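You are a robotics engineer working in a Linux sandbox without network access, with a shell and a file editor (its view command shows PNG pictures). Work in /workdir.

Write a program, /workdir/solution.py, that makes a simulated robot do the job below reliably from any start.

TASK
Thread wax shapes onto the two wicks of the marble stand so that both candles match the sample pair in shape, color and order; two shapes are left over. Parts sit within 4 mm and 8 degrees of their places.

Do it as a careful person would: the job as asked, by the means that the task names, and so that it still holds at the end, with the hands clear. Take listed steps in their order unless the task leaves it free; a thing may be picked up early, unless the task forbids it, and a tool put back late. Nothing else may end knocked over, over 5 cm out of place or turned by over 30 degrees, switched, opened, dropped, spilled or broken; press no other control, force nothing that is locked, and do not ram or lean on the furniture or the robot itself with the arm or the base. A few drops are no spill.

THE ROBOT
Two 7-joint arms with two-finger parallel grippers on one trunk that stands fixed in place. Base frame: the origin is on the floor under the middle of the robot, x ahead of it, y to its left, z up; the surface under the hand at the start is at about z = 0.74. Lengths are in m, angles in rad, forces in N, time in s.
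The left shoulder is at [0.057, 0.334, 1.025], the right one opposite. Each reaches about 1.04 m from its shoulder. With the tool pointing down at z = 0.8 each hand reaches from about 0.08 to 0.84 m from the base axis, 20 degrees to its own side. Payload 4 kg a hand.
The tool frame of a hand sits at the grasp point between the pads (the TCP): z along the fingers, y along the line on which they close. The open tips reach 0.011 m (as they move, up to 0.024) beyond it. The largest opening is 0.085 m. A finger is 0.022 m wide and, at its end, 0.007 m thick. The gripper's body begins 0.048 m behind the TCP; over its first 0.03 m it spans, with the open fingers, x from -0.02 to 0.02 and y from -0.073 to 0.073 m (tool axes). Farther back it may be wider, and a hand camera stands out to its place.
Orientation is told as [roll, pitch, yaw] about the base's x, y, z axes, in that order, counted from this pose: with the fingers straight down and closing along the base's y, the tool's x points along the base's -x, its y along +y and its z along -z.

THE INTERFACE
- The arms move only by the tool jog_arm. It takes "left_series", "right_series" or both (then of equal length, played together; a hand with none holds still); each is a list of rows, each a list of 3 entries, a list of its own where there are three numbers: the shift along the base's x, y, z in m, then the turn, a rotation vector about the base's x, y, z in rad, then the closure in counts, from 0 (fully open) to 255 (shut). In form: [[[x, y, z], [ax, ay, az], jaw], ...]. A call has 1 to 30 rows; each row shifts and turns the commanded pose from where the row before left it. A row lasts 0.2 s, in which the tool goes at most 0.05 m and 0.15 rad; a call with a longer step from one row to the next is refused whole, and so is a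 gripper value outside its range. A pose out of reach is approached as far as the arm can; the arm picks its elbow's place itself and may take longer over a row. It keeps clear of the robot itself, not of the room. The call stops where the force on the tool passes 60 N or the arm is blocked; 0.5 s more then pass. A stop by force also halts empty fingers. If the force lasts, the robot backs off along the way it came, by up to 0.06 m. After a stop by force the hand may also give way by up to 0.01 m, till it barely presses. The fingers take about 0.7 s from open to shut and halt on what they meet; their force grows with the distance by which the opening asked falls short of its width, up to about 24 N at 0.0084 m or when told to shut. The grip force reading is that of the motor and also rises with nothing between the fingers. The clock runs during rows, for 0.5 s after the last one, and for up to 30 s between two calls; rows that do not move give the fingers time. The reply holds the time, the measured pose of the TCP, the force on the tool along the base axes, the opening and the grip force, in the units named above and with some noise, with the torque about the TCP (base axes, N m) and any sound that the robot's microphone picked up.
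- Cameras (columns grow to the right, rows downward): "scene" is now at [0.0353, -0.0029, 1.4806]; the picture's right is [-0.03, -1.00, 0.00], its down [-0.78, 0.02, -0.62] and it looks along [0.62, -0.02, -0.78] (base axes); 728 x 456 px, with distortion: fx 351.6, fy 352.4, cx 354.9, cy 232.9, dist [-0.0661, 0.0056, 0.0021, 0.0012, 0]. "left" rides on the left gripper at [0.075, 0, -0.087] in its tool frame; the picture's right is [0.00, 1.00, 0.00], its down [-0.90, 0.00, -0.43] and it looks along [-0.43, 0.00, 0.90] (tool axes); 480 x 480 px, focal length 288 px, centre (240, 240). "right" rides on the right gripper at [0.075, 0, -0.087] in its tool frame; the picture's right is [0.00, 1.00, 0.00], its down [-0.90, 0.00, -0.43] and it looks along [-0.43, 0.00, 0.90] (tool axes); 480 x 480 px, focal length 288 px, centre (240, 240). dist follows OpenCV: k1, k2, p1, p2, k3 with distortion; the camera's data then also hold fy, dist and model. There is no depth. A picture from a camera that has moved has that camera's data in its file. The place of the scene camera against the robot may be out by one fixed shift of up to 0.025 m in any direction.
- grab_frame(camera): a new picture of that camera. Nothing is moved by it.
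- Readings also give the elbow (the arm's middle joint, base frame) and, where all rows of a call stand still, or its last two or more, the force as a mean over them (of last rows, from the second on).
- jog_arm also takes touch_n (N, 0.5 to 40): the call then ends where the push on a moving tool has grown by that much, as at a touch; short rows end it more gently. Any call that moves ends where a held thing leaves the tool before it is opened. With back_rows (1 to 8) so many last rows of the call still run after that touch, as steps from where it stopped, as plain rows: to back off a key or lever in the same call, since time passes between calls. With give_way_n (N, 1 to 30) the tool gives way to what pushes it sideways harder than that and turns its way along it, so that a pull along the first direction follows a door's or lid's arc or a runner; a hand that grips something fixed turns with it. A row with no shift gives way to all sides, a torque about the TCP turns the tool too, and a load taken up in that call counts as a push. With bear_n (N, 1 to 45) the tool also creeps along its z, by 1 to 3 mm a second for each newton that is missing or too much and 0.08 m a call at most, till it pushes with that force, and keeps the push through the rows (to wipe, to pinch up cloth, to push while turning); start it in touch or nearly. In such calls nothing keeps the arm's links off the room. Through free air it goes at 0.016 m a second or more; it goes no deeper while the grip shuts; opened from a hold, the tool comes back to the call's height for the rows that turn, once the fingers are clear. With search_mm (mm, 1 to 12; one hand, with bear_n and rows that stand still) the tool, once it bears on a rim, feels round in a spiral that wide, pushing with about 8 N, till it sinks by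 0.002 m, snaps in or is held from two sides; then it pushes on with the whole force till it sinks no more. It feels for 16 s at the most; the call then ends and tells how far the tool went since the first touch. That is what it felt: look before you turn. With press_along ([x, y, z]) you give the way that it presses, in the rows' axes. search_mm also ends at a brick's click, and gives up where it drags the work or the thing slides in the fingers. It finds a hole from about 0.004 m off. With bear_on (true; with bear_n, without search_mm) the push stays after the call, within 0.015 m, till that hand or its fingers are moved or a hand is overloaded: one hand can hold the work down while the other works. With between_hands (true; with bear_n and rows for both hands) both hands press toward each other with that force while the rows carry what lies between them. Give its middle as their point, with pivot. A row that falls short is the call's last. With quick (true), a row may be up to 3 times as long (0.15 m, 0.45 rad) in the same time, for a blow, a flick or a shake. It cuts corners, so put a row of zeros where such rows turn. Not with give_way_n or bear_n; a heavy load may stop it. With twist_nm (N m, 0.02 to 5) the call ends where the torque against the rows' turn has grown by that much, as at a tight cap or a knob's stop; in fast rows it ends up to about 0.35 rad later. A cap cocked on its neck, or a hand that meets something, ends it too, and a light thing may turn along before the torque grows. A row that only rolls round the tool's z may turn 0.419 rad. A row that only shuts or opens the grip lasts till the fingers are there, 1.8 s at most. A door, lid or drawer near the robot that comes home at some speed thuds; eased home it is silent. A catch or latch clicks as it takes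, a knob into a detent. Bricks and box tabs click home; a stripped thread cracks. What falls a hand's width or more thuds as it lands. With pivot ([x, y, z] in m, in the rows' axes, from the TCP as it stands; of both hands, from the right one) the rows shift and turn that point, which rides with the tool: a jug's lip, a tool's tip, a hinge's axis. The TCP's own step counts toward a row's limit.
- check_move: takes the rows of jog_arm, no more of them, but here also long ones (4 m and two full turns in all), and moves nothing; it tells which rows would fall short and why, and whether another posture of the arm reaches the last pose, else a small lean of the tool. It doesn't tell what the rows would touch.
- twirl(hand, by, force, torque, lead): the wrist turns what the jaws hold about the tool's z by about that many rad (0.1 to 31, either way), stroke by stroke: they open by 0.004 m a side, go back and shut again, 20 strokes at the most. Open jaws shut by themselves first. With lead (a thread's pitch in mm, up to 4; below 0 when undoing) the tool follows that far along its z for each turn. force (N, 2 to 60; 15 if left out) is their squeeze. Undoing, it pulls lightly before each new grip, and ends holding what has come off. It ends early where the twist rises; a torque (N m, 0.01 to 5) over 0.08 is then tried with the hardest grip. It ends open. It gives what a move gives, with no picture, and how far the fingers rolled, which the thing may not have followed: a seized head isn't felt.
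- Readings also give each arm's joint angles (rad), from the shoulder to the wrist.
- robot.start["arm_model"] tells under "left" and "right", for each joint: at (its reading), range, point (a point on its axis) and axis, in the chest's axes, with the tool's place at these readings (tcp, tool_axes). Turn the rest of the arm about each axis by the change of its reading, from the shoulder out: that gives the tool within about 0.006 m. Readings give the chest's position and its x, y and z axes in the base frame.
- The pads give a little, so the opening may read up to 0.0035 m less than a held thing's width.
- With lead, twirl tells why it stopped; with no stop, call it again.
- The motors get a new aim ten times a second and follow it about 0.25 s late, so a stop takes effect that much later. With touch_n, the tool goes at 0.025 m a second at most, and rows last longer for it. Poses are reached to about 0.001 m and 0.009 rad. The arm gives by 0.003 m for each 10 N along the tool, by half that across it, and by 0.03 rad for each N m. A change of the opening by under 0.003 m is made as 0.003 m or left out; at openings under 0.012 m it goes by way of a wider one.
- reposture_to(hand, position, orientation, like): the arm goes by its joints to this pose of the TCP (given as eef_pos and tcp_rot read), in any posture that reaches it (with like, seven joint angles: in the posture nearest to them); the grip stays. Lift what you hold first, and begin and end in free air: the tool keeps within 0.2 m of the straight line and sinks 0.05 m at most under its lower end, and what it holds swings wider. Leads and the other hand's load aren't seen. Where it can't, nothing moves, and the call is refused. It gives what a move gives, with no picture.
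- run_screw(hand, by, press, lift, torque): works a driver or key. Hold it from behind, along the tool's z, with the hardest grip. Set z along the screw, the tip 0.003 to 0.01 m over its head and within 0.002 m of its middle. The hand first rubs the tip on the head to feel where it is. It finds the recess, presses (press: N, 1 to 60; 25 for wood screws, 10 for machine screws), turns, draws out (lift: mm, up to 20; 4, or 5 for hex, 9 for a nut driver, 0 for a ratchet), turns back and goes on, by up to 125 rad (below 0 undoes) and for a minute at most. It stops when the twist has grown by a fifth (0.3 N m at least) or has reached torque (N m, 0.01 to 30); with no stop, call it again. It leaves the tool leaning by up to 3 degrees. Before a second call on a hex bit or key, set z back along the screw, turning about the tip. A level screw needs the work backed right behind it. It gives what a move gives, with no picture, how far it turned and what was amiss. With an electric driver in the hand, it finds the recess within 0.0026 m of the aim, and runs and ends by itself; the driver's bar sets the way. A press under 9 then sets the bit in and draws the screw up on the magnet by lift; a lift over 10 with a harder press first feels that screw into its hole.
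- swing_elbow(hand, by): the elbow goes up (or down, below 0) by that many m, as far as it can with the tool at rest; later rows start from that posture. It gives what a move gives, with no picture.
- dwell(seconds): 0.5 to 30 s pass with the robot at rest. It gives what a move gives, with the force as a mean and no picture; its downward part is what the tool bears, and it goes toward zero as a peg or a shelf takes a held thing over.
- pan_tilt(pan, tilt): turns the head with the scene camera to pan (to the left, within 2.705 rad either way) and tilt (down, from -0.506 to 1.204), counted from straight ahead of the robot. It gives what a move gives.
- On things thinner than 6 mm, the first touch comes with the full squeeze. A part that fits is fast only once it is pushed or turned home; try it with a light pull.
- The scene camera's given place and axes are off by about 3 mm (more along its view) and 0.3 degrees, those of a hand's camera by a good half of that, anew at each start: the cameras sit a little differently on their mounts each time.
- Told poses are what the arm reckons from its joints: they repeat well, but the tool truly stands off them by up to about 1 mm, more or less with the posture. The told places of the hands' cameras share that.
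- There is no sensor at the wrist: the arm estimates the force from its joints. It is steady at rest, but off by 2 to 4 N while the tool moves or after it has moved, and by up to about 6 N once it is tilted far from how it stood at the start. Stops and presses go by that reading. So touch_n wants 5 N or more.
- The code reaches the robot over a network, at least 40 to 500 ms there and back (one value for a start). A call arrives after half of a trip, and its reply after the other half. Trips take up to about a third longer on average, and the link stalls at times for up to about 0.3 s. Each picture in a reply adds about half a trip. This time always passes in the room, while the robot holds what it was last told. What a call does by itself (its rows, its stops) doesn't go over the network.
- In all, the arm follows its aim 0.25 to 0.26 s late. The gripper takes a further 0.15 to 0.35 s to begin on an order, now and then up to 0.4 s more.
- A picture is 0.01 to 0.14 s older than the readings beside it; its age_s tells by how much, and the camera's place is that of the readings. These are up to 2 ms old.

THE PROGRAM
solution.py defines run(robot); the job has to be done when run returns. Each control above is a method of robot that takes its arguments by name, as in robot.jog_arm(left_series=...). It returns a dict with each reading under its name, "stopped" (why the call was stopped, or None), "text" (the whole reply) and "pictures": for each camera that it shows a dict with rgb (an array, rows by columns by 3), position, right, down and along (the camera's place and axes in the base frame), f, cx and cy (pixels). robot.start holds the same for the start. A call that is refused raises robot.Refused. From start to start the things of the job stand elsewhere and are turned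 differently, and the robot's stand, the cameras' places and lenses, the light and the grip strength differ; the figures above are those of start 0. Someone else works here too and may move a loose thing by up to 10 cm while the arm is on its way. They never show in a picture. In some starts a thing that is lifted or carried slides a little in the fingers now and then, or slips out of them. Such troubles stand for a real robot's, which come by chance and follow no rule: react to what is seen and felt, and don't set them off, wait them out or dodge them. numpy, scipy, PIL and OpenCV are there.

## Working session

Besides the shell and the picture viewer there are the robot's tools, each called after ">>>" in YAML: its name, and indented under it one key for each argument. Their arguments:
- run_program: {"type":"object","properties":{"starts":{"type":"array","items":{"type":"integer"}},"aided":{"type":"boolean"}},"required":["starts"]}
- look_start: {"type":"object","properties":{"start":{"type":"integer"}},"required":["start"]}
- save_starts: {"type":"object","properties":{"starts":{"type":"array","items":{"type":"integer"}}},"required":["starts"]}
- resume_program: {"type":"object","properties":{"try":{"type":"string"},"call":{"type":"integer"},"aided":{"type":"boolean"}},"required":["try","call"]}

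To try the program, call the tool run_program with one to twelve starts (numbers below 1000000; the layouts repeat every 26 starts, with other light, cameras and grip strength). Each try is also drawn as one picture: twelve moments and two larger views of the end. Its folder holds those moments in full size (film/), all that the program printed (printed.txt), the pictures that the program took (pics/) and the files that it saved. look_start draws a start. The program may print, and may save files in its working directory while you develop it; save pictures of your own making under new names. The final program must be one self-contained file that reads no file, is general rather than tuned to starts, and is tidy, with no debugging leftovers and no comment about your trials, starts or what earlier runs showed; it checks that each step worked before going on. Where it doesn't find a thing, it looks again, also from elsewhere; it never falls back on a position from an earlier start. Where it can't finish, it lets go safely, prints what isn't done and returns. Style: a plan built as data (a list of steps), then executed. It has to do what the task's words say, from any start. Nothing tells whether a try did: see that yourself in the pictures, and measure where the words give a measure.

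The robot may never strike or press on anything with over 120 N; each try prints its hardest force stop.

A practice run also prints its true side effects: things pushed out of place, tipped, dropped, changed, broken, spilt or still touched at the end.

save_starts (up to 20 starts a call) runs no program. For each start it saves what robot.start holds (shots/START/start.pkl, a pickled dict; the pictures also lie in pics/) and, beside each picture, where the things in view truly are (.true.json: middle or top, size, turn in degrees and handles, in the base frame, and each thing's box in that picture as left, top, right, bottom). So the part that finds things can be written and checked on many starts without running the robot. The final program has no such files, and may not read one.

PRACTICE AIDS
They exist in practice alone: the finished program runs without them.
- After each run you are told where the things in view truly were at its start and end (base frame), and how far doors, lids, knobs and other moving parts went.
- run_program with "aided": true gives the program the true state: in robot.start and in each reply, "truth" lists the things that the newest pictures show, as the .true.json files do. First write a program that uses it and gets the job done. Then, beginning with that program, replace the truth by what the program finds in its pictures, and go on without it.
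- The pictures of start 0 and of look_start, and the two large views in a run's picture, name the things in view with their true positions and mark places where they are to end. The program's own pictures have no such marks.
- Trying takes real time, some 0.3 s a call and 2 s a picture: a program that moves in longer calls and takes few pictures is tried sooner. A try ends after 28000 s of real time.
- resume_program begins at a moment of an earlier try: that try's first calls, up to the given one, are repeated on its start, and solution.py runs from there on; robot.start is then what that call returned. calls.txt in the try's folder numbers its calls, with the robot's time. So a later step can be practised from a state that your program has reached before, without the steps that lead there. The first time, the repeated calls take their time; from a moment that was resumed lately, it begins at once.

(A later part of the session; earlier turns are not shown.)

>>> run_program:
  starts: [107,108,109,110,111,112]

```text
start 107: the program ran to its end; ended at 646 s after 380 calls; force stops 0; side effects: none; picture: runs/030_start107/film.png
truly, at the start (base frame, m): marble candle stand middle [0.636, 0.007, 0.819], turned -180.0 degrees; teal wax drum middle [0.732, -0.317, 0.75], turned -148.0 degrees; white wax disc middle [0.779, 0.094, 0.747], turned -130.0 degrees; pink wax ball middle [0.463, -0.183, 0.756], turned -89.0 degrees; yellow wax hexagon middle [0.518, -0.379, 0.748], turned -180.0 degrees; purple wax disc middle [0.475, 0.039, 0.747], turned -135.0 degrees; red wax cone middle [0.744, -0.081, 0.755], turned -176.0 degrees; blue wax hexagon middle [0.585, 0.12, 0.748], turned 173.0 degrees; orange wax cube middle [0.636, 0.407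, 0.753], turned 158.0 degrees; green wax ball middle [0.689, 0.135, 0.756], turned 23.0 degrees; white wax cone middle [0.542, -0.113, 0.755], turned -78.0 degrees; red wax drum middle [0.521, 0.273, 0.75], turned -29.0 degrees; yellow wax ball middle [0.616, -0.188, 0.756], turned -64.0 degrees
truly, at the end (base frame, m): marble candle stand middle [0.636, 0.007, 0.819], turned -180.0 degrees; teal wax drum middle [0.68, 0.007, 0.772], turned -87.0 degrees; white wax disc middle [0.68, 0.007, 0.788], turned -170.0 degrees; pink wax ball middle [0.68, 0.007, 0.811], turned -97.0 degrees; yellow wax hexagon middle [0.681, 0.008, 0.835], turned -179.0 degrees; purple wax disc middle [0.681, 0.007, 0.849], turned -141.0 degrees; red wax cone middle [0.681, 0.006, 0.871], turned -177.0 degrees; blue wax hexagon middle [0.591, 0.008, 0.77], turned -180.0 degrees; orange wax cube middle [0.591, 0.008, 0.791], turned 90.0 degrees; green wax ball middle [0.591, 0.008, 0.82], turned 11.0 degrees; white wax cone middle [0.59, 0.006, 0.851], turned -58.0 degrees; carousel leaflet middle [0.84, 0.571, 0.873], turned 180.0 degrees; fall candle middle [0.857, -0.59, 0.824], turned -85.0 degrees; red wax drum middle [0.521, 0.273, 0.75], turned -29.0 degrees
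teal drum on the tall wick: trying again (stopped in row 4 (right hand): the held thing left the tool; the commanded pose is now the measured one)
Both candles match the sample pair.

start 108: the program ran to its end; ended at 872 s after 418 calls; force stops 0; side effects: none; picture: runs/030_start108/film.png
truly, at the start (base frame, m): marble candle stand middle [0.519, 0.003, 0.819], turned -5.0 degrees; teal wax drum middle [0.541, -0.228, 0.75], turned 52.0 degrees; white wax disc middle [0.717, 0.159, 0.747], turned 164.0 degrees; pink wax ball middle [0.553, -0.398, 0.756], turned -141.0 degrees; yellow wax hexagon middle [0.753, 0.037, 0.748], turned -7.0 degrees; purple wax disc middle [0.667, -0.088, 0.747], turned -178.0 degrees; red wax cone middle [0.538, -0.102, 0.755], turned 56.0 degrees; blue wax hexagon middle [0.426, 0.227, 0.748], turned -137.0 degrees; orange wax cube middle [0.669, 0.067, 0.753], turned 21.0 degrees; green wax ball middle [0.644, 0.25, 0.756], turned 120.0 degrees; white wax cone middle [0.511, 0.106, 0.755], turned -144.0 degrees; red wax drum middle [0.521, 0.273, 0.75], turned -29.0 degrees; yellow wax ball middle [0.616, -0.188, 0.756], turned -64.0 degrees
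truly, at the end (base frame, m): marble candle stand middle [0.519, 0.003, 0.819], turned -5.0 degrees; teal wax drum middle [0.474, 0.006, 0.772], turned 126.0 degrees; white wax disc middle [0.474, 0.006, 0.788], turned 154.0 degrees; pink wax ball middle [0.475, 0.007, 0.811], turned -51.0 degrees; yellow wax hexagon middle [0.474, 0.008, 0.835], turned -5.0 degrees; purple wax disc middle [0.474, 0.006, 0.849], turned -157.0 degrees; red wax cone middle [0.474, 0.007, 0.871], turned 87.0 degrees; blue wax hexagon middle [0.564, -0.001, 0.77], turned -125.0 degrees; orange wax cube middle [0.564, -0.002, 0.791], turned -6.0 degrees; green wax ball middle [0.563, 0.0, 0.82], turned 59.0 degrees; white wax cone middle [0.563, -0.002, 0.851], turned -150.0 degrees; carousel leaflet middle [0.84, 0.571, 0.873], turned 180.0 degrees; fall candle middle [0.857, -0.59, 0.824], turned -85.0 degrees; red wax drum middle [0.521, 0.273, 0.75], turned -29.0 degrees
white cone on the short wick: trying again (it isn't as it was)
Both candles match the sample pair.

start 109: the program ran to its end; ended at 577 s after 351 calls; force stops 0; side effects: none; picture: runs/030_start109/film.png
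truly, at the start (base frame, m): marble candle stand middle [0.552, 0.031, 0.819], turned 77.0 degrees; teal wax drum middle [0.7, -0.17, 0.75], turned -147.0 degrees; white wax disc middle [0.753, -0.07, 0.747], turned -40.0 degrees; pink wax ball middle [0.66, 0.022, 0.756], turned -92.0 degrees; yellow wax hexagon middle [0.647, -0.28, 0.748], turned -58.0 degrees; purple wax disc middle [0.43, -0.068, 0.747], turned -55.0 degrees; red wax cone middle [0.565, -0.347, 0.755], turned 127.0 degrees; blue wax hexagon middle [0.637, 0.179, 0.748], turned -8.0 degrees; orange wax cube middle [0.618, 0.375, 0.753], turned 157.0 degrees; green wax ball middle [0.439, 0.266, 0.756], turned 66.0 degrees; white wax cone middle [0.507, 0.192, 0.755], turned -24.0 degrees; red wax drum middle [0.521, 0.273, 0.75], turned -29.0 degrees; yellow wax ball middle [0.616, -0.188, 0.756], turned -64.0 degrees; sample candle pair middle [0.817, 0.204, 0.834], turned -103.0 degrees
truly, at the end (base frame, m): marble candle stand middle [0.552, 0.031, 0.819], turned 77.0 degrees; teal wax drum middle [0.542, -0.013, 0.772], turned -127.0 degrees; white wax disc middle [0.543, -0.012, 0.788], turned -29.0 degrees; pink wax ball middle [0.543, -0.013, 0.811], turned -113.0 degrees; yellow wax hexagon middle [0.543, -0.012, 0.835], turned -43.0 degrees; purple wax disc middle [0.543, -0.012, 0.849], turned -46.0 degrees; red wax cone middle [0.542, -0.012, 0.871], turned 128.0 degrees; blue wax hexagon middle [0.563, 0.075, 0.77], turned 18.0 degrees; orange wax cube middle [0.563, 0.075, 0.791], turned 78.0 degrees; green wax ball middle [0.562, 0.076, 0.82], turned 17.0 degrees; white wax cone middle [0.562, 0.076, 0.851], turned -34.0 degrees; carousel leaflet middle [0.84, 0.571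, 0.873], turned 180.0 degrees; fall candle middle [0.857, -0.59, 0.824], turned -85.0 degrees; red wax drum middle [0.521, 0.273, 0.75], turned -29.0 degrees
Both candles match the sample pair.

start 110: the program ran to its end; ended at 654 s after 375 calls; force stops 0; side effects: none; picture: runs/030_start110/film.png
truly, at the start (base frame, m): marble candle stand middle [0.708, 0.106, 0.819], turned 129.0 degrees; teal wax drum middle [0.617, -0.22, 0.75], turned 45.0 degrees; white wax disc middle [0.483, 0.192, 0.747], turned 46.0 degrees; pink wax ball middle [0.756, -0.235, 0.756], turned -95.0 degrees; yellow wax hexagon middle [0.536, -0.026, 0.748], turned -105.0 degrees; purple wax disc middle [0.614, -0.338, 0.747], turned -13.0 degrees; red wax cone middle [0.487, -0.166, 0.755], turned -30.0 degrees; blue wax hexagon middle [0.612, 0.316, 0.748], turned -96.0 degrees; orange wax cube middle [0.54, 0.076, 0.753], turned 156.0 degrees; green wax ball middle [0.784, 0.401, 0.756], turned 176.0 degrees; white wax cone middle [0.682, 0.441, 0.755], turned 87.0 degrees; red wax drum middle [0.521, 0.323, 0.75], turned -29.0 degrees; yellow wax ball middle [0.616, -0.138, 0.756], turned -64.0 degrees; carousel leaflet middle [0.84, 0.621, 0.873], turned 180.0 degrees
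truly, at the end (base frame, m): marble candle stand middle [0.708, 0.106, 0.819], turned 129.0 degrees; teal wax drum middle [0.736, 0.071, 0.772], turned 63.0 degrees; white wax disc middle [0.736, 0.07, 0.788], turned 24.0 degrees; pink wax ball middle [0.737, 0.07, 0.811], turned -74.0 degrees; yellow wax hexagon middle [0.736, 0.071, 0.835], turned -111.0 degrees; purple wax disc middle [0.736, 0.07, 0.849], turned 18.0 degrees; red wax cone middle [0.736, 0.071, 0.871], turned 0.0 degrees; blue wax hexagon middle [0.679, 0.14, 0.77], turned -111.0 degrees; orange wax cube middle [0.68, 0.14, 0.791], turned -140.0 degrees; green wax ball middle [0.68, 0.142, 0.82], turned 156.0 degrees; white wax cone middle [0.679, 0.14, 0.851], turned 57.0 degrees; fall candle middle [0.857, -0.54, 0.824], turned -85.0 degrees; carousel leaflet middle [0.84, 0.621, 0.873], turned 180.0 degrees; red wax drum middle [0.521, 0.323, 0.75], turned -29.0 degrees
Both candles match the sample pair.

start 111: the program ran to its end; ended at 639 s after 381 calls; force stops 0; side effects: none; picture: runs/030_start111/film.png
truly, at the start (base frame, m): marble candle stand middle [0.683, -0.043, 0.819], turned -24.0 degrees; teal wax drum middle [0.516, -0.103, 0.75], turned -41.0 degrees; white wax disc middle [0.616, 0.335, 0.747], turned -119.0 degrees; pink wax ball middle [0.709, -0.381, 0.756], turned 121.0 degrees; yellow wax hexagon middle [0.564, -0.382, 0.748], turned -88.0 degrees; purple wax disc middle [0.462, -0.211, 0.747], turned 162.0 degrees; red wax cone middle [0.553, 0.125, 0.755], turned 174.0 degrees; blue wax hexagon middle [0.628, 0.219, 0.748], turned -167.0 degrees; orange wax cube middle [0.879, 0.292, 0.753], turned 137.0 degrees; green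 wax ball middle [0.505, -0.008, 0.756], turned -23.0 degrees; white wax cone middle [0.612, 0.08, 0.755], turned 97.0 degrees; red wax drum middle [0.521, 0.273, 0.75], turned -29.0 degrees; yellow wax ball middle [0.616, -0.188, 0.756], turned -64.0 degrees
truly, at the end (base frame, m): marble candle stand middle [0.683, -0.043, 0.819], turned -24.0 degrees; teal wax drum middle [0.642, -0.024, 0.772], turned -3.0 degrees; white wax disc middle [0.642, -0.025, 0.788], turned -150.0 degrees; pink wax ball middle [0.642, -0.025, 0.811], turned 152.0 degrees; yellow wax hexagon middle [0.642, -0.025, 0.835], turned -23.0 degrees; purple wax disc middle [0.643, -0.025, 0.849], turned -176.0 degrees; red wax cone middle [0.642, -0.024, 0.871], turned 155.0 degrees; blue wax hexagon middle [0.724, -0.061, 0.77], turned -144.0 degrees; orange wax cube middle [0.725, -0.061, 0.791], turned 156.0 degrees; green wax ball middle [0.724, -0.061, 0.82], turned -22.0 degrees; white wax cone middle [0.724, -0.061, 0.851], turned 87.0 degrees; carousel leaflet middle [0.84, 0.571, 0.873], turned 180.0 degrees; fall candle middle [0.857, -0.59, 0.824], turned -85.0 degrees; red wax drum middle [0.521, 0.273, 0.75], turned -29.0 degrees
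orange cube on the short wick: trying again (it has to be put down and taken anew)
Both candles match the sample pair.

start 112: the program ran to its end; ended at 586 s after 354 calls; force stops 0; side effects: none; picture: runs/030_start112/film.png
truly, at the start (base frame, m): marble candle stand middle [0.698, -0.075, 0.819], turned 90.0 degrees; teal wax drum middle [0.57, -0.407, 0.75], turned -133.0 degrees; white wax disc middle [0.841, 0.142, 0.747], turned -18.0 degrees; pink wax ball middle [0.826, -0.174, 0.756], turned -90.0 degrees; yellow wax hexagon middle [0.762, -0.311, 0.748], turned -159.0 degrees; purple wax disc middle [0.568, -0.205, 0.747], turned 167.0 degrees; red wax cone middle [0.568, -0.043, 0.755], turned -16.0 degrees; blue wax hexagon middle [0.663, 0.097, 0.748], turned -73.0 degrees; orange wax cube middle [0.751, 0.242, 0.753], turned -61.0 degrees; green wax ball middle [0.584, 0.075, 0.756], turned -76.0 degrees; white wax cone middle [0.606, -0.127, 0.755], turned 115.0 degrees; red wax drum middle [0.621, 0.223, 0.75], turned -29.0 degrees; yellow wax ball middle [0.716, -0.238, 0.756], turned -64.0 degrees
truly, at the end (base frame, m): marble candle stand middle [0.698, -0.075, 0.819], turned 90.0 degrees; teal wax drum middle [0.699, -0.12, 0.772], turned -127.0 degrees; white wax disc middle [0.699, -0.121, 0.788], turned -38.0 degrees; pink wax ball middle [0.698, -0.121, 0.811], turned -81.0 degrees; yellow wax hexagon middle [0.699, -0.12, 0.835], turned 150.0 degrees; purple wax disc middle [0.699, -0.121, 0.849], turned -168.0 degrees; red wax cone middle [0.698, -0.12, 0.871], turned -30.0 degrees; blue wax hexagon middle [0.698, -0.03, 0.77], turned -90.0 degrees; orange wax cube middle [0.697, -0.03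, 0.791], turned -90.0 degrees; green wax ball middle [0.697, -0.031, 0.82], turned -76.0 degrees; white wax cone middle [0.697, -0.03, 0.851], turned 126.0 degrees; carousel leaflet middle [0.94, 0.521, 0.873], turned 180.0 degrees
Both candles match the sample pair.
```

View /workdir/runs/030_start107/film.png

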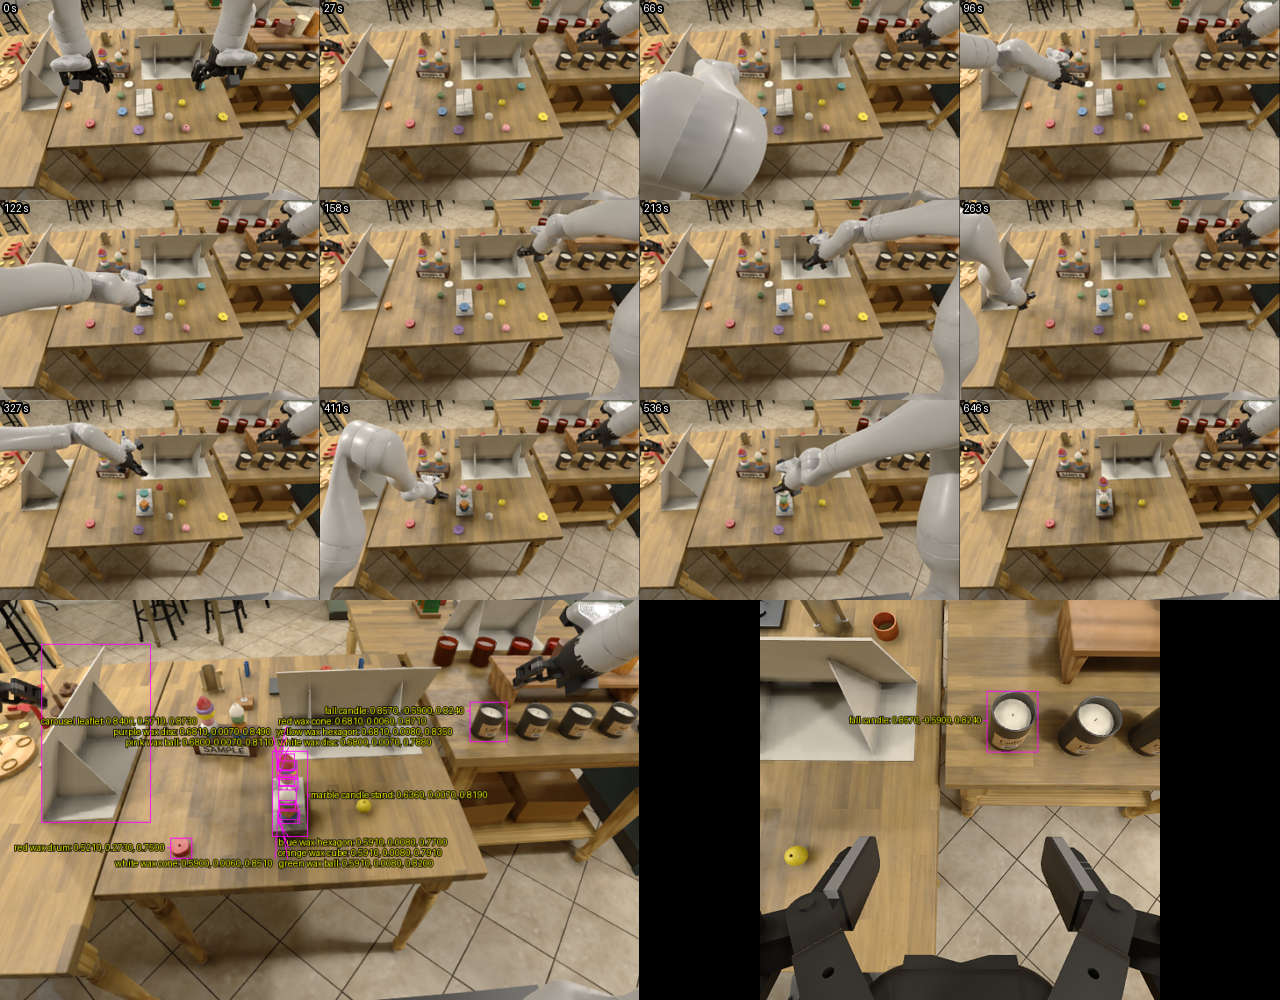

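>>> run_program:
  starts: [113,114,115,116,117,118,119,120]

```text
start 113: the program ran to its end; ended at 586 s after 360 calls; force stops 0; side effects: none; picture: runs/031_start113/film.png
truly, at the start (base frame, m): marble candle stand middle [0.652, -0.084, 0.819], turned 94.0 degrees; teal wax drum middle [0.64, -0.347, 0.75], turned -49.0 degrees; white wax disc middle [0.75, 0.335, 0.747], turned 154.0 degrees; pink wax ball middle [0.804, -0.117, 0.756], turned 56.0 degrees; yellow wax hexagon middle [0.542, -0.353, 0.748], turned -71.0 degrees; purple wax disc middle [0.743, -0.282, 0.747], turned 63.0 degrees; red wax cone middle [0.695, 0.112, 0.755], turned -153.0 degrees; blue wax hexagon middle [0.557, -0.101, 0.748], turned 102.0 degrees; orange wax cube middle [0.64, 0.317, 0.753], turned 176.0 degrees; green wax ball middle [0.581, 0.134, 0.756], turned -101.0 degrees; white wax cone middle [0.799, 0.0, 0.755], turned -107.0 degrees; yellow wax ball middle [0.666, -0.238, 0.756], turned -64.0 degrees; red wax drum middle [0.571, 0.223, 0.75], turned -29.0 degrees
truly, at the end (base frame, m): marble candle stand middle [0.652, -0.084, 0.819], turned 94.0 degrees; teal wax drum middle [0.655, -0.129, 0.772], turned -30.0 degrees; white wax disc middle [0.655, -0.129, 0.788], turned 134.0 degrees; pink wax ball middle [0.655, -0.129, 0.811], turned 46.0 degrees; yellow wax hexagon middle [0.656, -0.129, 0.835], turned -25.0 degrees; purple wax disc middle [0.655, -0.128, 0.849], turned 82.0 degrees; red wax cone middle [0.655, -0.128, 0.871], turned -174.0 degrees; blue wax hexagon middle [0.65, -0.039, 0.77], turned 94.0 degrees; orange wax cube middle [0.649, -0.038, 0.791], turned 94.0 degrees; green wax ball middle [0.649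, -0.039, 0.82], turned -111.0 degrees; white wax cone middle [0.649, -0.039, 0.851], turned -116.0 degrees; carousel leaflet middle [0.89, 0.521, 0.873], turned 180.0 degrees; fall candle middle [0.907, -0.64, 0.824], turned -85.0 degrees; yellow wax ball middle [0.666, -0.238, 0.756], turned -64.0 degrees
Both candles match the sample pair.

start 114: the program ran to its end; ended at 692 s after 378 calls; force stops 0; side effects: none; picture: runs/031_start114/film.png
truly, at the start (base frame, m): marble candle stand middle [0.573, 0.087, 0.819], turned 158.0 degrees; teal wax drum middle [0.561, -0.266, 0.75], turned 134.0 degrees; white wax disc middle [0.682, 0.243, 0.747], turned 174.0 degrees; pink wax ball middle [0.767, -0.045, 0.756], turned -65.0 degrees; yellow wax hexagon middle [0.711, -0.313, 0.748], turned 139.0 degrees; purple wax disc middle [0.535, -0.353, 0.747], turned -31.0 degrees; red wax cone middle [0.516, -0.034, 0.755], turned -147.0 degrees; blue wax hexagon middle [0.793, 0.272, 0.748], turned 26.0 degrees; orange wax cube middle [0.63, 0.318, 0.753], turned 75.0 degrees; green wax ball middle [0.768, 0.081, 0.756], turned -62.0 degrees; white wax cone middle [0.585, -0.055, 0.755], turned 167.0 degrees; yellow wax ball middle [0.616, -0.188, 0.756], turned -64.0 degrees; red wax drum middle [0.521, 0.273, 0.75], turned -29.0 degrees
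truly, at the end (base frame, m): marble candle stand middle [0.573, 0.087, 0.819], turned 158.0 degrees; teal wax drum middle [0.615, 0.07, 0.772], turned -174.0 degrees; white wax disc middle [0.615, 0.071, 0.788], turned -166.0 degrees; pink wax ball middle [0.614, 0.071, 0.811], turned -45.0 degrees; yellow wax hexagon middle [0.616, 0.07, 0.835], turned 158.0 degrees; purple wax disc middle [0.616, 0.07, 0.849], turned -32.0 degrees; red wax cone middle [0.615, 0.07, 0.871], turned -136.0 degrees; blue wax hexagon middle [0.531, 0.104, 0.77], turned -22.0 degrees; orange wax cube middle [0.532, 0.104, 0.791], turned -22.0 degrees; green wax ball middle [0.531, 0.104, 0.82], turned -52.0 degrees; white wax cone middle [0.53, 0.103, 0.851], turned -163.0 degrees; carousel leaflet middle [0.84, 0.571, 0.873], turned 180.0 degrees; fall candle middle [0.857, -0.59, 0.824], turned -85.0 degrees; red wax drum middle [0.521, 0.273, 0.75], turned -29.0 degrees
Both candles match the sample pair.

start 115: the program ran to its end; ended at 634 s after 396 calls; force stops 0; side effects: none; picture: runs/031_start115/film.png
truly, at the start (base frame, m): marble candle stand middle [0.579, -0.23, 0.819], turned -91.0 degrees; teal wax drum middle [0.694, -0.41, 0.75], turned -9.0 degrees; white wax disc middle [0.7, -0.136, 0.747], turned -171.0 degrees; pink wax ball middle [0.72, -0.065, 0.756], turned -110.0 degrees; yellow wax hexagon middle [0.492, -0.248, 0.748], turned 175.0 degrees; purple wax disc middle [0.779, -0.369, 0.747], turned 147.0 degrees; red wax cone middle [0.545, -0.04, 0.755], turned 7.0 degrees; blue wax hexagon middle [0.678, 0.013, 0.748], turned 157.0 degrees; orange wax cube middle [0.569, 0.13, 0.753], turned 82.0 degrees; green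 wax ball middle [0.648, 0.099, 0.756], turned 138.0 degrees; white wax cone middle [0.752, 0.337, 0.755], turned -145.0 degrees; red wax drum middle [0.571, 0.223, 0.75], turned -29.0 degrees; yellow wax ball middle [0.666, -0.238, 0.756], turned -64.0 degrees; sample candle pair middle [0.9, 0.213, 0.834], turned -106.0 degrees
truly, at the end (base frame, m): marble candle stand middle [0.579, -0.23, 0.819], turned -91.0 degrees; teal wax drum middle [0.579, -0.185, 0.772], turned -1.0 degrees; white wax disc middle [0.579, -0.185, 0.788], turned -153.0 degrees; pink wax ball middle [0.579, -0.186, 0.811], turned -120.0 degrees; yellow wax hexagon middle [0.579, -0.185, 0.835], turned 149.0 degrees; purple wax disc middle [0.579, -0.186, 0.849], turned 167.0 degrees; red wax cone middle [0.579, -0.185, 0.871], turned -3.0 degrees; blue wax hexagon middle [0.578, -0.275, 0.77], turned 149.0 degrees; orange wax cube middle [0.577, -0.276, 0.791], turned 89.0 degrees; green wax ball middle [0.579, -0.275, 0.82], turned 98.0 degrees; white wax cone middle [0.578, -0.275, 0.851], turned 160.0 degrees; carousel leaflet middle [0.89, 0.521, 0.873], turned 180.0 degrees; fall candle middle [0.907, -0.64, 0.824], turned -85.0 degrees; yellow wax ball middle [0.666, -0.238, 0.756], turned -64.0 degrees
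white cone on the short wick: trying again (it has slid in the fingers)
Both candles match the sample pair.

start 116: the program ran to its end; ended at 727 s after 375 calls; force stops 0; side effects: none; picture: runs/031_start116/film.png
truly, at the start (base frame, m): marble candle stand middle [0.625, 0.008, 0.819], turned -80.0 degrees; teal wax drum middle [0.764, -0.169, 0.75], turned -25.0 degrees; white wax disc middle [0.674, 0.268, 0.747], turned -121.0 degrees; pink wax ball middle [0.543, -0.159, 0.756], turned -107.0 degrees; yellow wax hexagon middle [0.474, -0.275, 0.748], turned 178.0 degrees; purple wax disc middle [0.632, -0.374, 0.747], turned -135.0 degrees; red wax cone middle [0.48, 0.042, 0.755], turned -149.0 degrees; blue wax hexagon middle [0.507, -0.054, 0.748], turned -135.0 degrees; orange wax cube middle [0.758, 0.159, 0.753], turned 138.0 degrees; green wax ball middle [0.793, 0.381, 0.756], turned -166.0 degrees; white wax cone middle [0.758, -0.045, 0.755], turned 134.0 degrees; yellow wax ball middle [0.616, -0.188, 0.756], turned -64.0 degrees; red wax drum middle [0.521, 0.273, 0.75], turned -29.0 degrees; sample candle pair middle [0.879, 0.189, 0.834], turned -90.0 degrees
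truly, at the end (base frame, m): marble candle stand middle [0.625, 0.008, 0.819], turned -80.0 degrees; teal wax drum middle [0.617, 0.052, 0.772], turned -4.0 degrees; white wax disc middle [0.616, 0.053, 0.788], turned -152.0 degrees; pink wax ball middle [0.617, 0.053, 0.811], turned -67.0 degrees; yellow wax hexagon middle [0.617, 0.052, 0.835], turned 161.0 degrees; purple wax disc middle [0.617, 0.053, 0.849], turned -106.0 degrees; red wax cone middle [0.617, 0.053, 0.871], turned -160.0 degrees; blue wax hexagon middle [0.632, -0.036, 0.77], turned -139.0 degrees; orange wax cube middle [0.634, -0.036, 0.791], turned 101.0 degrees; green wax ball middle [0.633, -0.035, 0.82], turned 139.0 degrees; white wax cone middle [0.633, -0.037, 0.851], turned 124.0 degrees; carousel leaflet middle [0.84, 0.571, 0.873], turned 180.0 degrees; fall candle middle [0.857, -0.59, 0.824], turned -85.0 degrees; red wax drum middle [0.521, 0.273, 0.75], turned -29.0 degrees
green ball on the short wick: trying again (it isn't as it was)
Both candles match the sample pair.

start 117: the program ran to its end; ended at 696 s after 412 calls; force stops 0; side effects: none; picture: runs/031_start117/film.png
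truly, at the start (base frame, m): marble candle stand middle [0.73, -0.148, 0.819], turned 84.0 degrees; teal wax drum middle [0.626, -0.277, 0.75], turned -117.0 degrees; white wax disc middle [0.593, -0.052, 0.747], turned -123.0 degrees; pink wax ball middle [0.432, -0.165, 0.756], turned 143.0 degrees; yellow wax hexagon middle [0.547, 0.088, 0.748], turned 11.0 degrees; purple wax disc middle [0.501, -0.243, 0.747], turned 47.0 degrees; red wax cone middle [0.579, -0.363, 0.755], turned 159.0 degrees; blue wax hexagon middle [0.672, 0.176, 0.748], turned -122.0 degrees; orange wax cube middle [0.726, -0.005, 0.753], turned -27.0 degrees; green wax ball middle [0.778, 0.097, 0.756], turned -66.0 degrees; white wax cone middle [0.579, 0.352, 0.755], turned -121.0 degrees; red wax drum middle [0.521, 0.273, 0.75], turned -29.0 degrees; yellow wax ball middle [0.616, -0.188, 0.756], turned -64.0 degrees; sample candle pair middle [0.852, 0.258, 0.834], turned -68.0 degrees; pillar mold leaflet middle [0.911, -0.19, 0.873], turned 90.0 degrees
truly, at the end (base frame, m): marble candle stand middle [0.73, -0.148, 0.819], turned 84.0 degrees; teal wax drum middle [0.725, -0.193, 0.772], turned -114.0 degrees; white wax disc middle [0.725, -0.194, 0.788], turned -142.0 degrees; pink wax ball middle [0.724, -0.192, 0.811], turned 162.0 degrees; yellow wax hexagon middle [0.725, -0.193, 0.835], turned -36.0 degrees; purple wax disc middle [0.724, -0.193, 0.849], turned -3.0 degrees; red wax cone middle [0.725, -0.192, 0.871], turned 150.0 degrees; blue wax hexagon middle [0.735, -0.103, 0.77], turned -95.0 degrees; orange wax cube middle [0.733, -0.103, 0.791], turned -6.0 degrees; green wax ball middle [0.735, -0.104, 0.82], turned -82.0 degrees; white wax cone middle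 [0.735, -0.104, 0.851], turned -132.0 degrees; carousel leaflet middle [0.84, 0.571, 0.873], turned 180.0 degrees; fall candle middle [0.857, -0.59, 0.824], turned -85.0 degrees; red wax drum middle [0.521, 0.273, 0.75], turned -29.0 degrees
blue hexagon on the short wick: trying again (stopped in row 8 (left hand): the held thing left the tool; the commanded pose is now the measured one)
green ball on the short wick: trying again (it isn't as it was)
Both candles match the sample pair.

start 118: the program ran to its end; ended at 629 s after 378 calls; force stops 0; side effects: none; picture: runs/031_start118/film.png
truly, at the start (base frame, m): marble candle stand middle [0.605, -0.06, 0.819], turned -112.0 degrees; teal wax drum middle [0.445, -0.013, 0.75], turned 34.0 degrees; white wax disc middle [0.664, 0.168, 0.747], turned -92.0 degrees; pink wax ball middle [0.499, -0.33, 0.756], turned -6.0 degrees; yellow wax hexagon middle [0.708, -0.388, 0.748], turned -45.0 degrees; purple wax disc middle [0.445, -0.258, 0.747], turned 71.0 degrees; red wax cone middle [0.536, -0.413, 0.755], turned 0.0 degrees; blue wax hexagon middle [0.734, -0.07, 0.748], turned -17.0 degrees; orange wax cube middle [0.629, 0.307, 0.753], turned -123.0 degrees; green wax ball middle [0.795, 0.015, 0.756], turned -35.0 degrees; white wax cone middle [0.448, 0.188, 0.755], turned -172.0 degrees; yellow wax ball middle [0.616, -0.238, 0.756], turned -64.0 degrees; red wax drum middle [0.521, 0.223, 0.75], turned -29.0 degrees; sample candle pair middle [0.842, 0.179, 0.834], turned -72.0 degrees; pillar mold leaflet middle [0.911, -0.24, 0.873], turned 90.0 degrees
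truly, at the end (base frame, m): marble candle stand middle [0.605, -0.06, 0.819], turned -112.0 degrees; teal wax drum middle [0.622, -0.017, 0.772], turned 72.0 degrees; white wax disc middle [0.622, -0.018, 0.788], turned -112.0 degrees; pink wax ball middle [0.621, -0.018, 0.811], turned 44.0 degrees; yellow wax hexagon middle [0.623, -0.019, 0.835], turned 8.0 degrees; purple wax disc middle [0.622, -0.017, 0.849], turned 100.0 degrees; red wax cone middle [0.622, -0.017, 0.871], turned -1.0 degrees; blue wax hexagon middle [0.588, -0.102, 0.77], turned -52.0 degrees; orange wax cube middle [0.588, -0.101, 0.791], turned -111.0 degrees; green wax ball middle [0.587, -0.101, 0.82], turned -55.0 degrees; white wax cone middle [0.588, -0.102, 0.851], turned 159.0 degrees; carousel leaflet middle [0.84, 0.521, 0.873], turned 180.0 degrees; fall candle middle [0.857, -0.64, 0.824], turned -85.0 degrees; yellow wax ball middle [0.616, -0.238, 0.756], turned -64.0 degrees
orange cube on the short wick: trying again (it isn't as it was)
Both candles match the sample pair.

start 119: the program ran to its end; ended at 669 s after 380 calls; force stops 0; side effects: none; picture: runs/031_start119/film.png
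truly, at the start (base frame, m): marble candle stand middle [0.561, -0.01, 0.819], turned 89.0 degrees; teal wax drum middle [0.669, -0.287, 0.75], turned -106.0 degrees; white wax disc middle [0.737, 0.288, 0.747], turned -178.0 degrees; pink wax ball middle [0.74, -0.093, 0.756], turned 93.0 degrees; yellow wax hexagon middle [0.703, 0.038, 0.748], turned 37.0 degrees; purple wax disc middle [0.562, -0.26, 0.747], turned -101.0 degrees; red wax cone middle [0.576, 0.16, 0.755], turned 151.0 degrees; blue wax hexagon middle [0.794, 0.05, 0.748], turned 128.0 degrees; orange wax cube middle [0.585, 0.228, 0.753], turned -82.0 degrees; green wax ball middle [0.693, 0.192, 0.756], turned -53.0 degrees; white wax cone middle [0.817, 0.297, 0.755], turned 63.0 degrees; red wax drum middle [0.571, 0.323, 0.75], turned -29.0 degrees; yellow wax ball middle [0.666, -0.138, 0.756], turned -64.0 degrees; carousel leaflet middle [0.89, 0.621, 0.873], turned 180.0 degrees
truly, at the end (base frame, m): marble candle stand middle [0.561, -0.01, 0.819], turned 89.0 degrees; teal wax drum middle [0.56, -0.055, 0.772], turned -73.0 degrees; white wax disc middle [0.561, -0.056, 0.788], turned 152.0 degrees; pink wax ball middle [0.561, -0.056, 0.811], turned 104.0 degrees; yellow wax hexagon middle [0.56, -0.055, 0.835], turned 29.0 degrees; purple wax disc middle [0.561, -0.056, 0.849], turned -51.0 degrees; red wax cone middle [0.56, -0.054, 0.871], turned 178.0 degrees; blue wax hexagon middle [0.563, 0.035, 0.77], turned 148.0 degrees; orange wax cube middle [0.562, 0.034, 0.791], turned -92.0 degrees; green wax ball middle [0.563, 0.035, 0.82], turned -72.0 degrees; white wax cone middle [0.563, 0.035, 0.851], turned 33.0 degrees; red wax drum middle [0.571, 0.323, 0.75],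 turned -29.0 degrees; fall candle middle [0.907, -0.54, 0.824], turned -85.0 degrees; carousel leaflet middle [0.89, 0.621, 0.873], turned 180.0 degrees
red cone on the tall wick: trying again (it isn't as it was)
Both candles match the sample pair.

start 120: the program ran to its end; ended at 677 s after 374 calls; force stops 0; side effects: none; picture: runs/031_start120/film.png
truly, at the start (base frame, m): marble candle stand middle [0.652, 0.028, 0.819], turned 140.0 degrees; teal wax drum middle [0.509, -0.099, 0.75], turned 29.0 degrees; white wax disc middle [0.622, 0.236, 0.747], turned 172.0 degrees; pink wax ball middle [0.497, -0.202, 0.756], turned 1.0 degrees; yellow wax hexagon middle [0.719, -0.339, 0.748], turned 79.0 degrees; purple wax disc middle [0.471, 0.006, 0.747], turned -140.0 degrees; red wax cone middle [0.461, -0.326, 0.755], turned 22.0 degrees; blue wax hexagon middle [0.727, 0.168, 0.748], turned -114.0 degrees; orange wax cube middle [0.662, 0.321, 0.753], turned -58.0 degrees; green wax ball middle [0.735, 0.363, 0.756], turned 96.0 degrees; white wax cone middle [0.482, 0.239, 0.755], turned -68.0 degrees; yellow wax ball middle [0.616, -0.138, 0.756], turned -64.0 degrees; red wax drum middle [0.521, 0.323, 0.75], turned -29.0 degrees
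truly, at the end (base frame, m): marble candle stand middle [0.652, 0.028, 0.819], turned 140.0 degrees; teal wax drum middle [0.686, -0.002, 0.772], turned 63.0 degrees; white wax disc middle [0.686, -0.002, 0.788], turned 152.0 degrees; pink wax ball middle [0.686, -0.002, 0.811], turned 62.0 degrees; yellow wax hexagon middle [0.686, -0.002, 0.835], turned 140.0 degrees; purple wax disc middle [0.686, -0.001, 0.849], turned -130.0 degrees; red wax cone middle [0.687, -0.002, 0.871], turned 51.0 degrees; blue wax hexagon middle [0.618, 0.056, 0.77], turned -100.0 degrees; orange wax cube middle [0.617, 0.057, 0.791], turned -40.0 degrees; green wax ball middle [0.617, 0.056, 0.82], turned 66.0 degrees; white wax cone middle [0.617, 0.056, 0.851], turned -89.0 degrees; fall candle middle [0.857, -0.54, 0.824], turned -85.0 degrees; carousel leaflet middle [0.84, 0.621, 0.873], turned 180.0 degrees; red wax drum middle [0.521, 0.323, 0.75], turned -29.0 degrees
Both candles match the sample pair.
```

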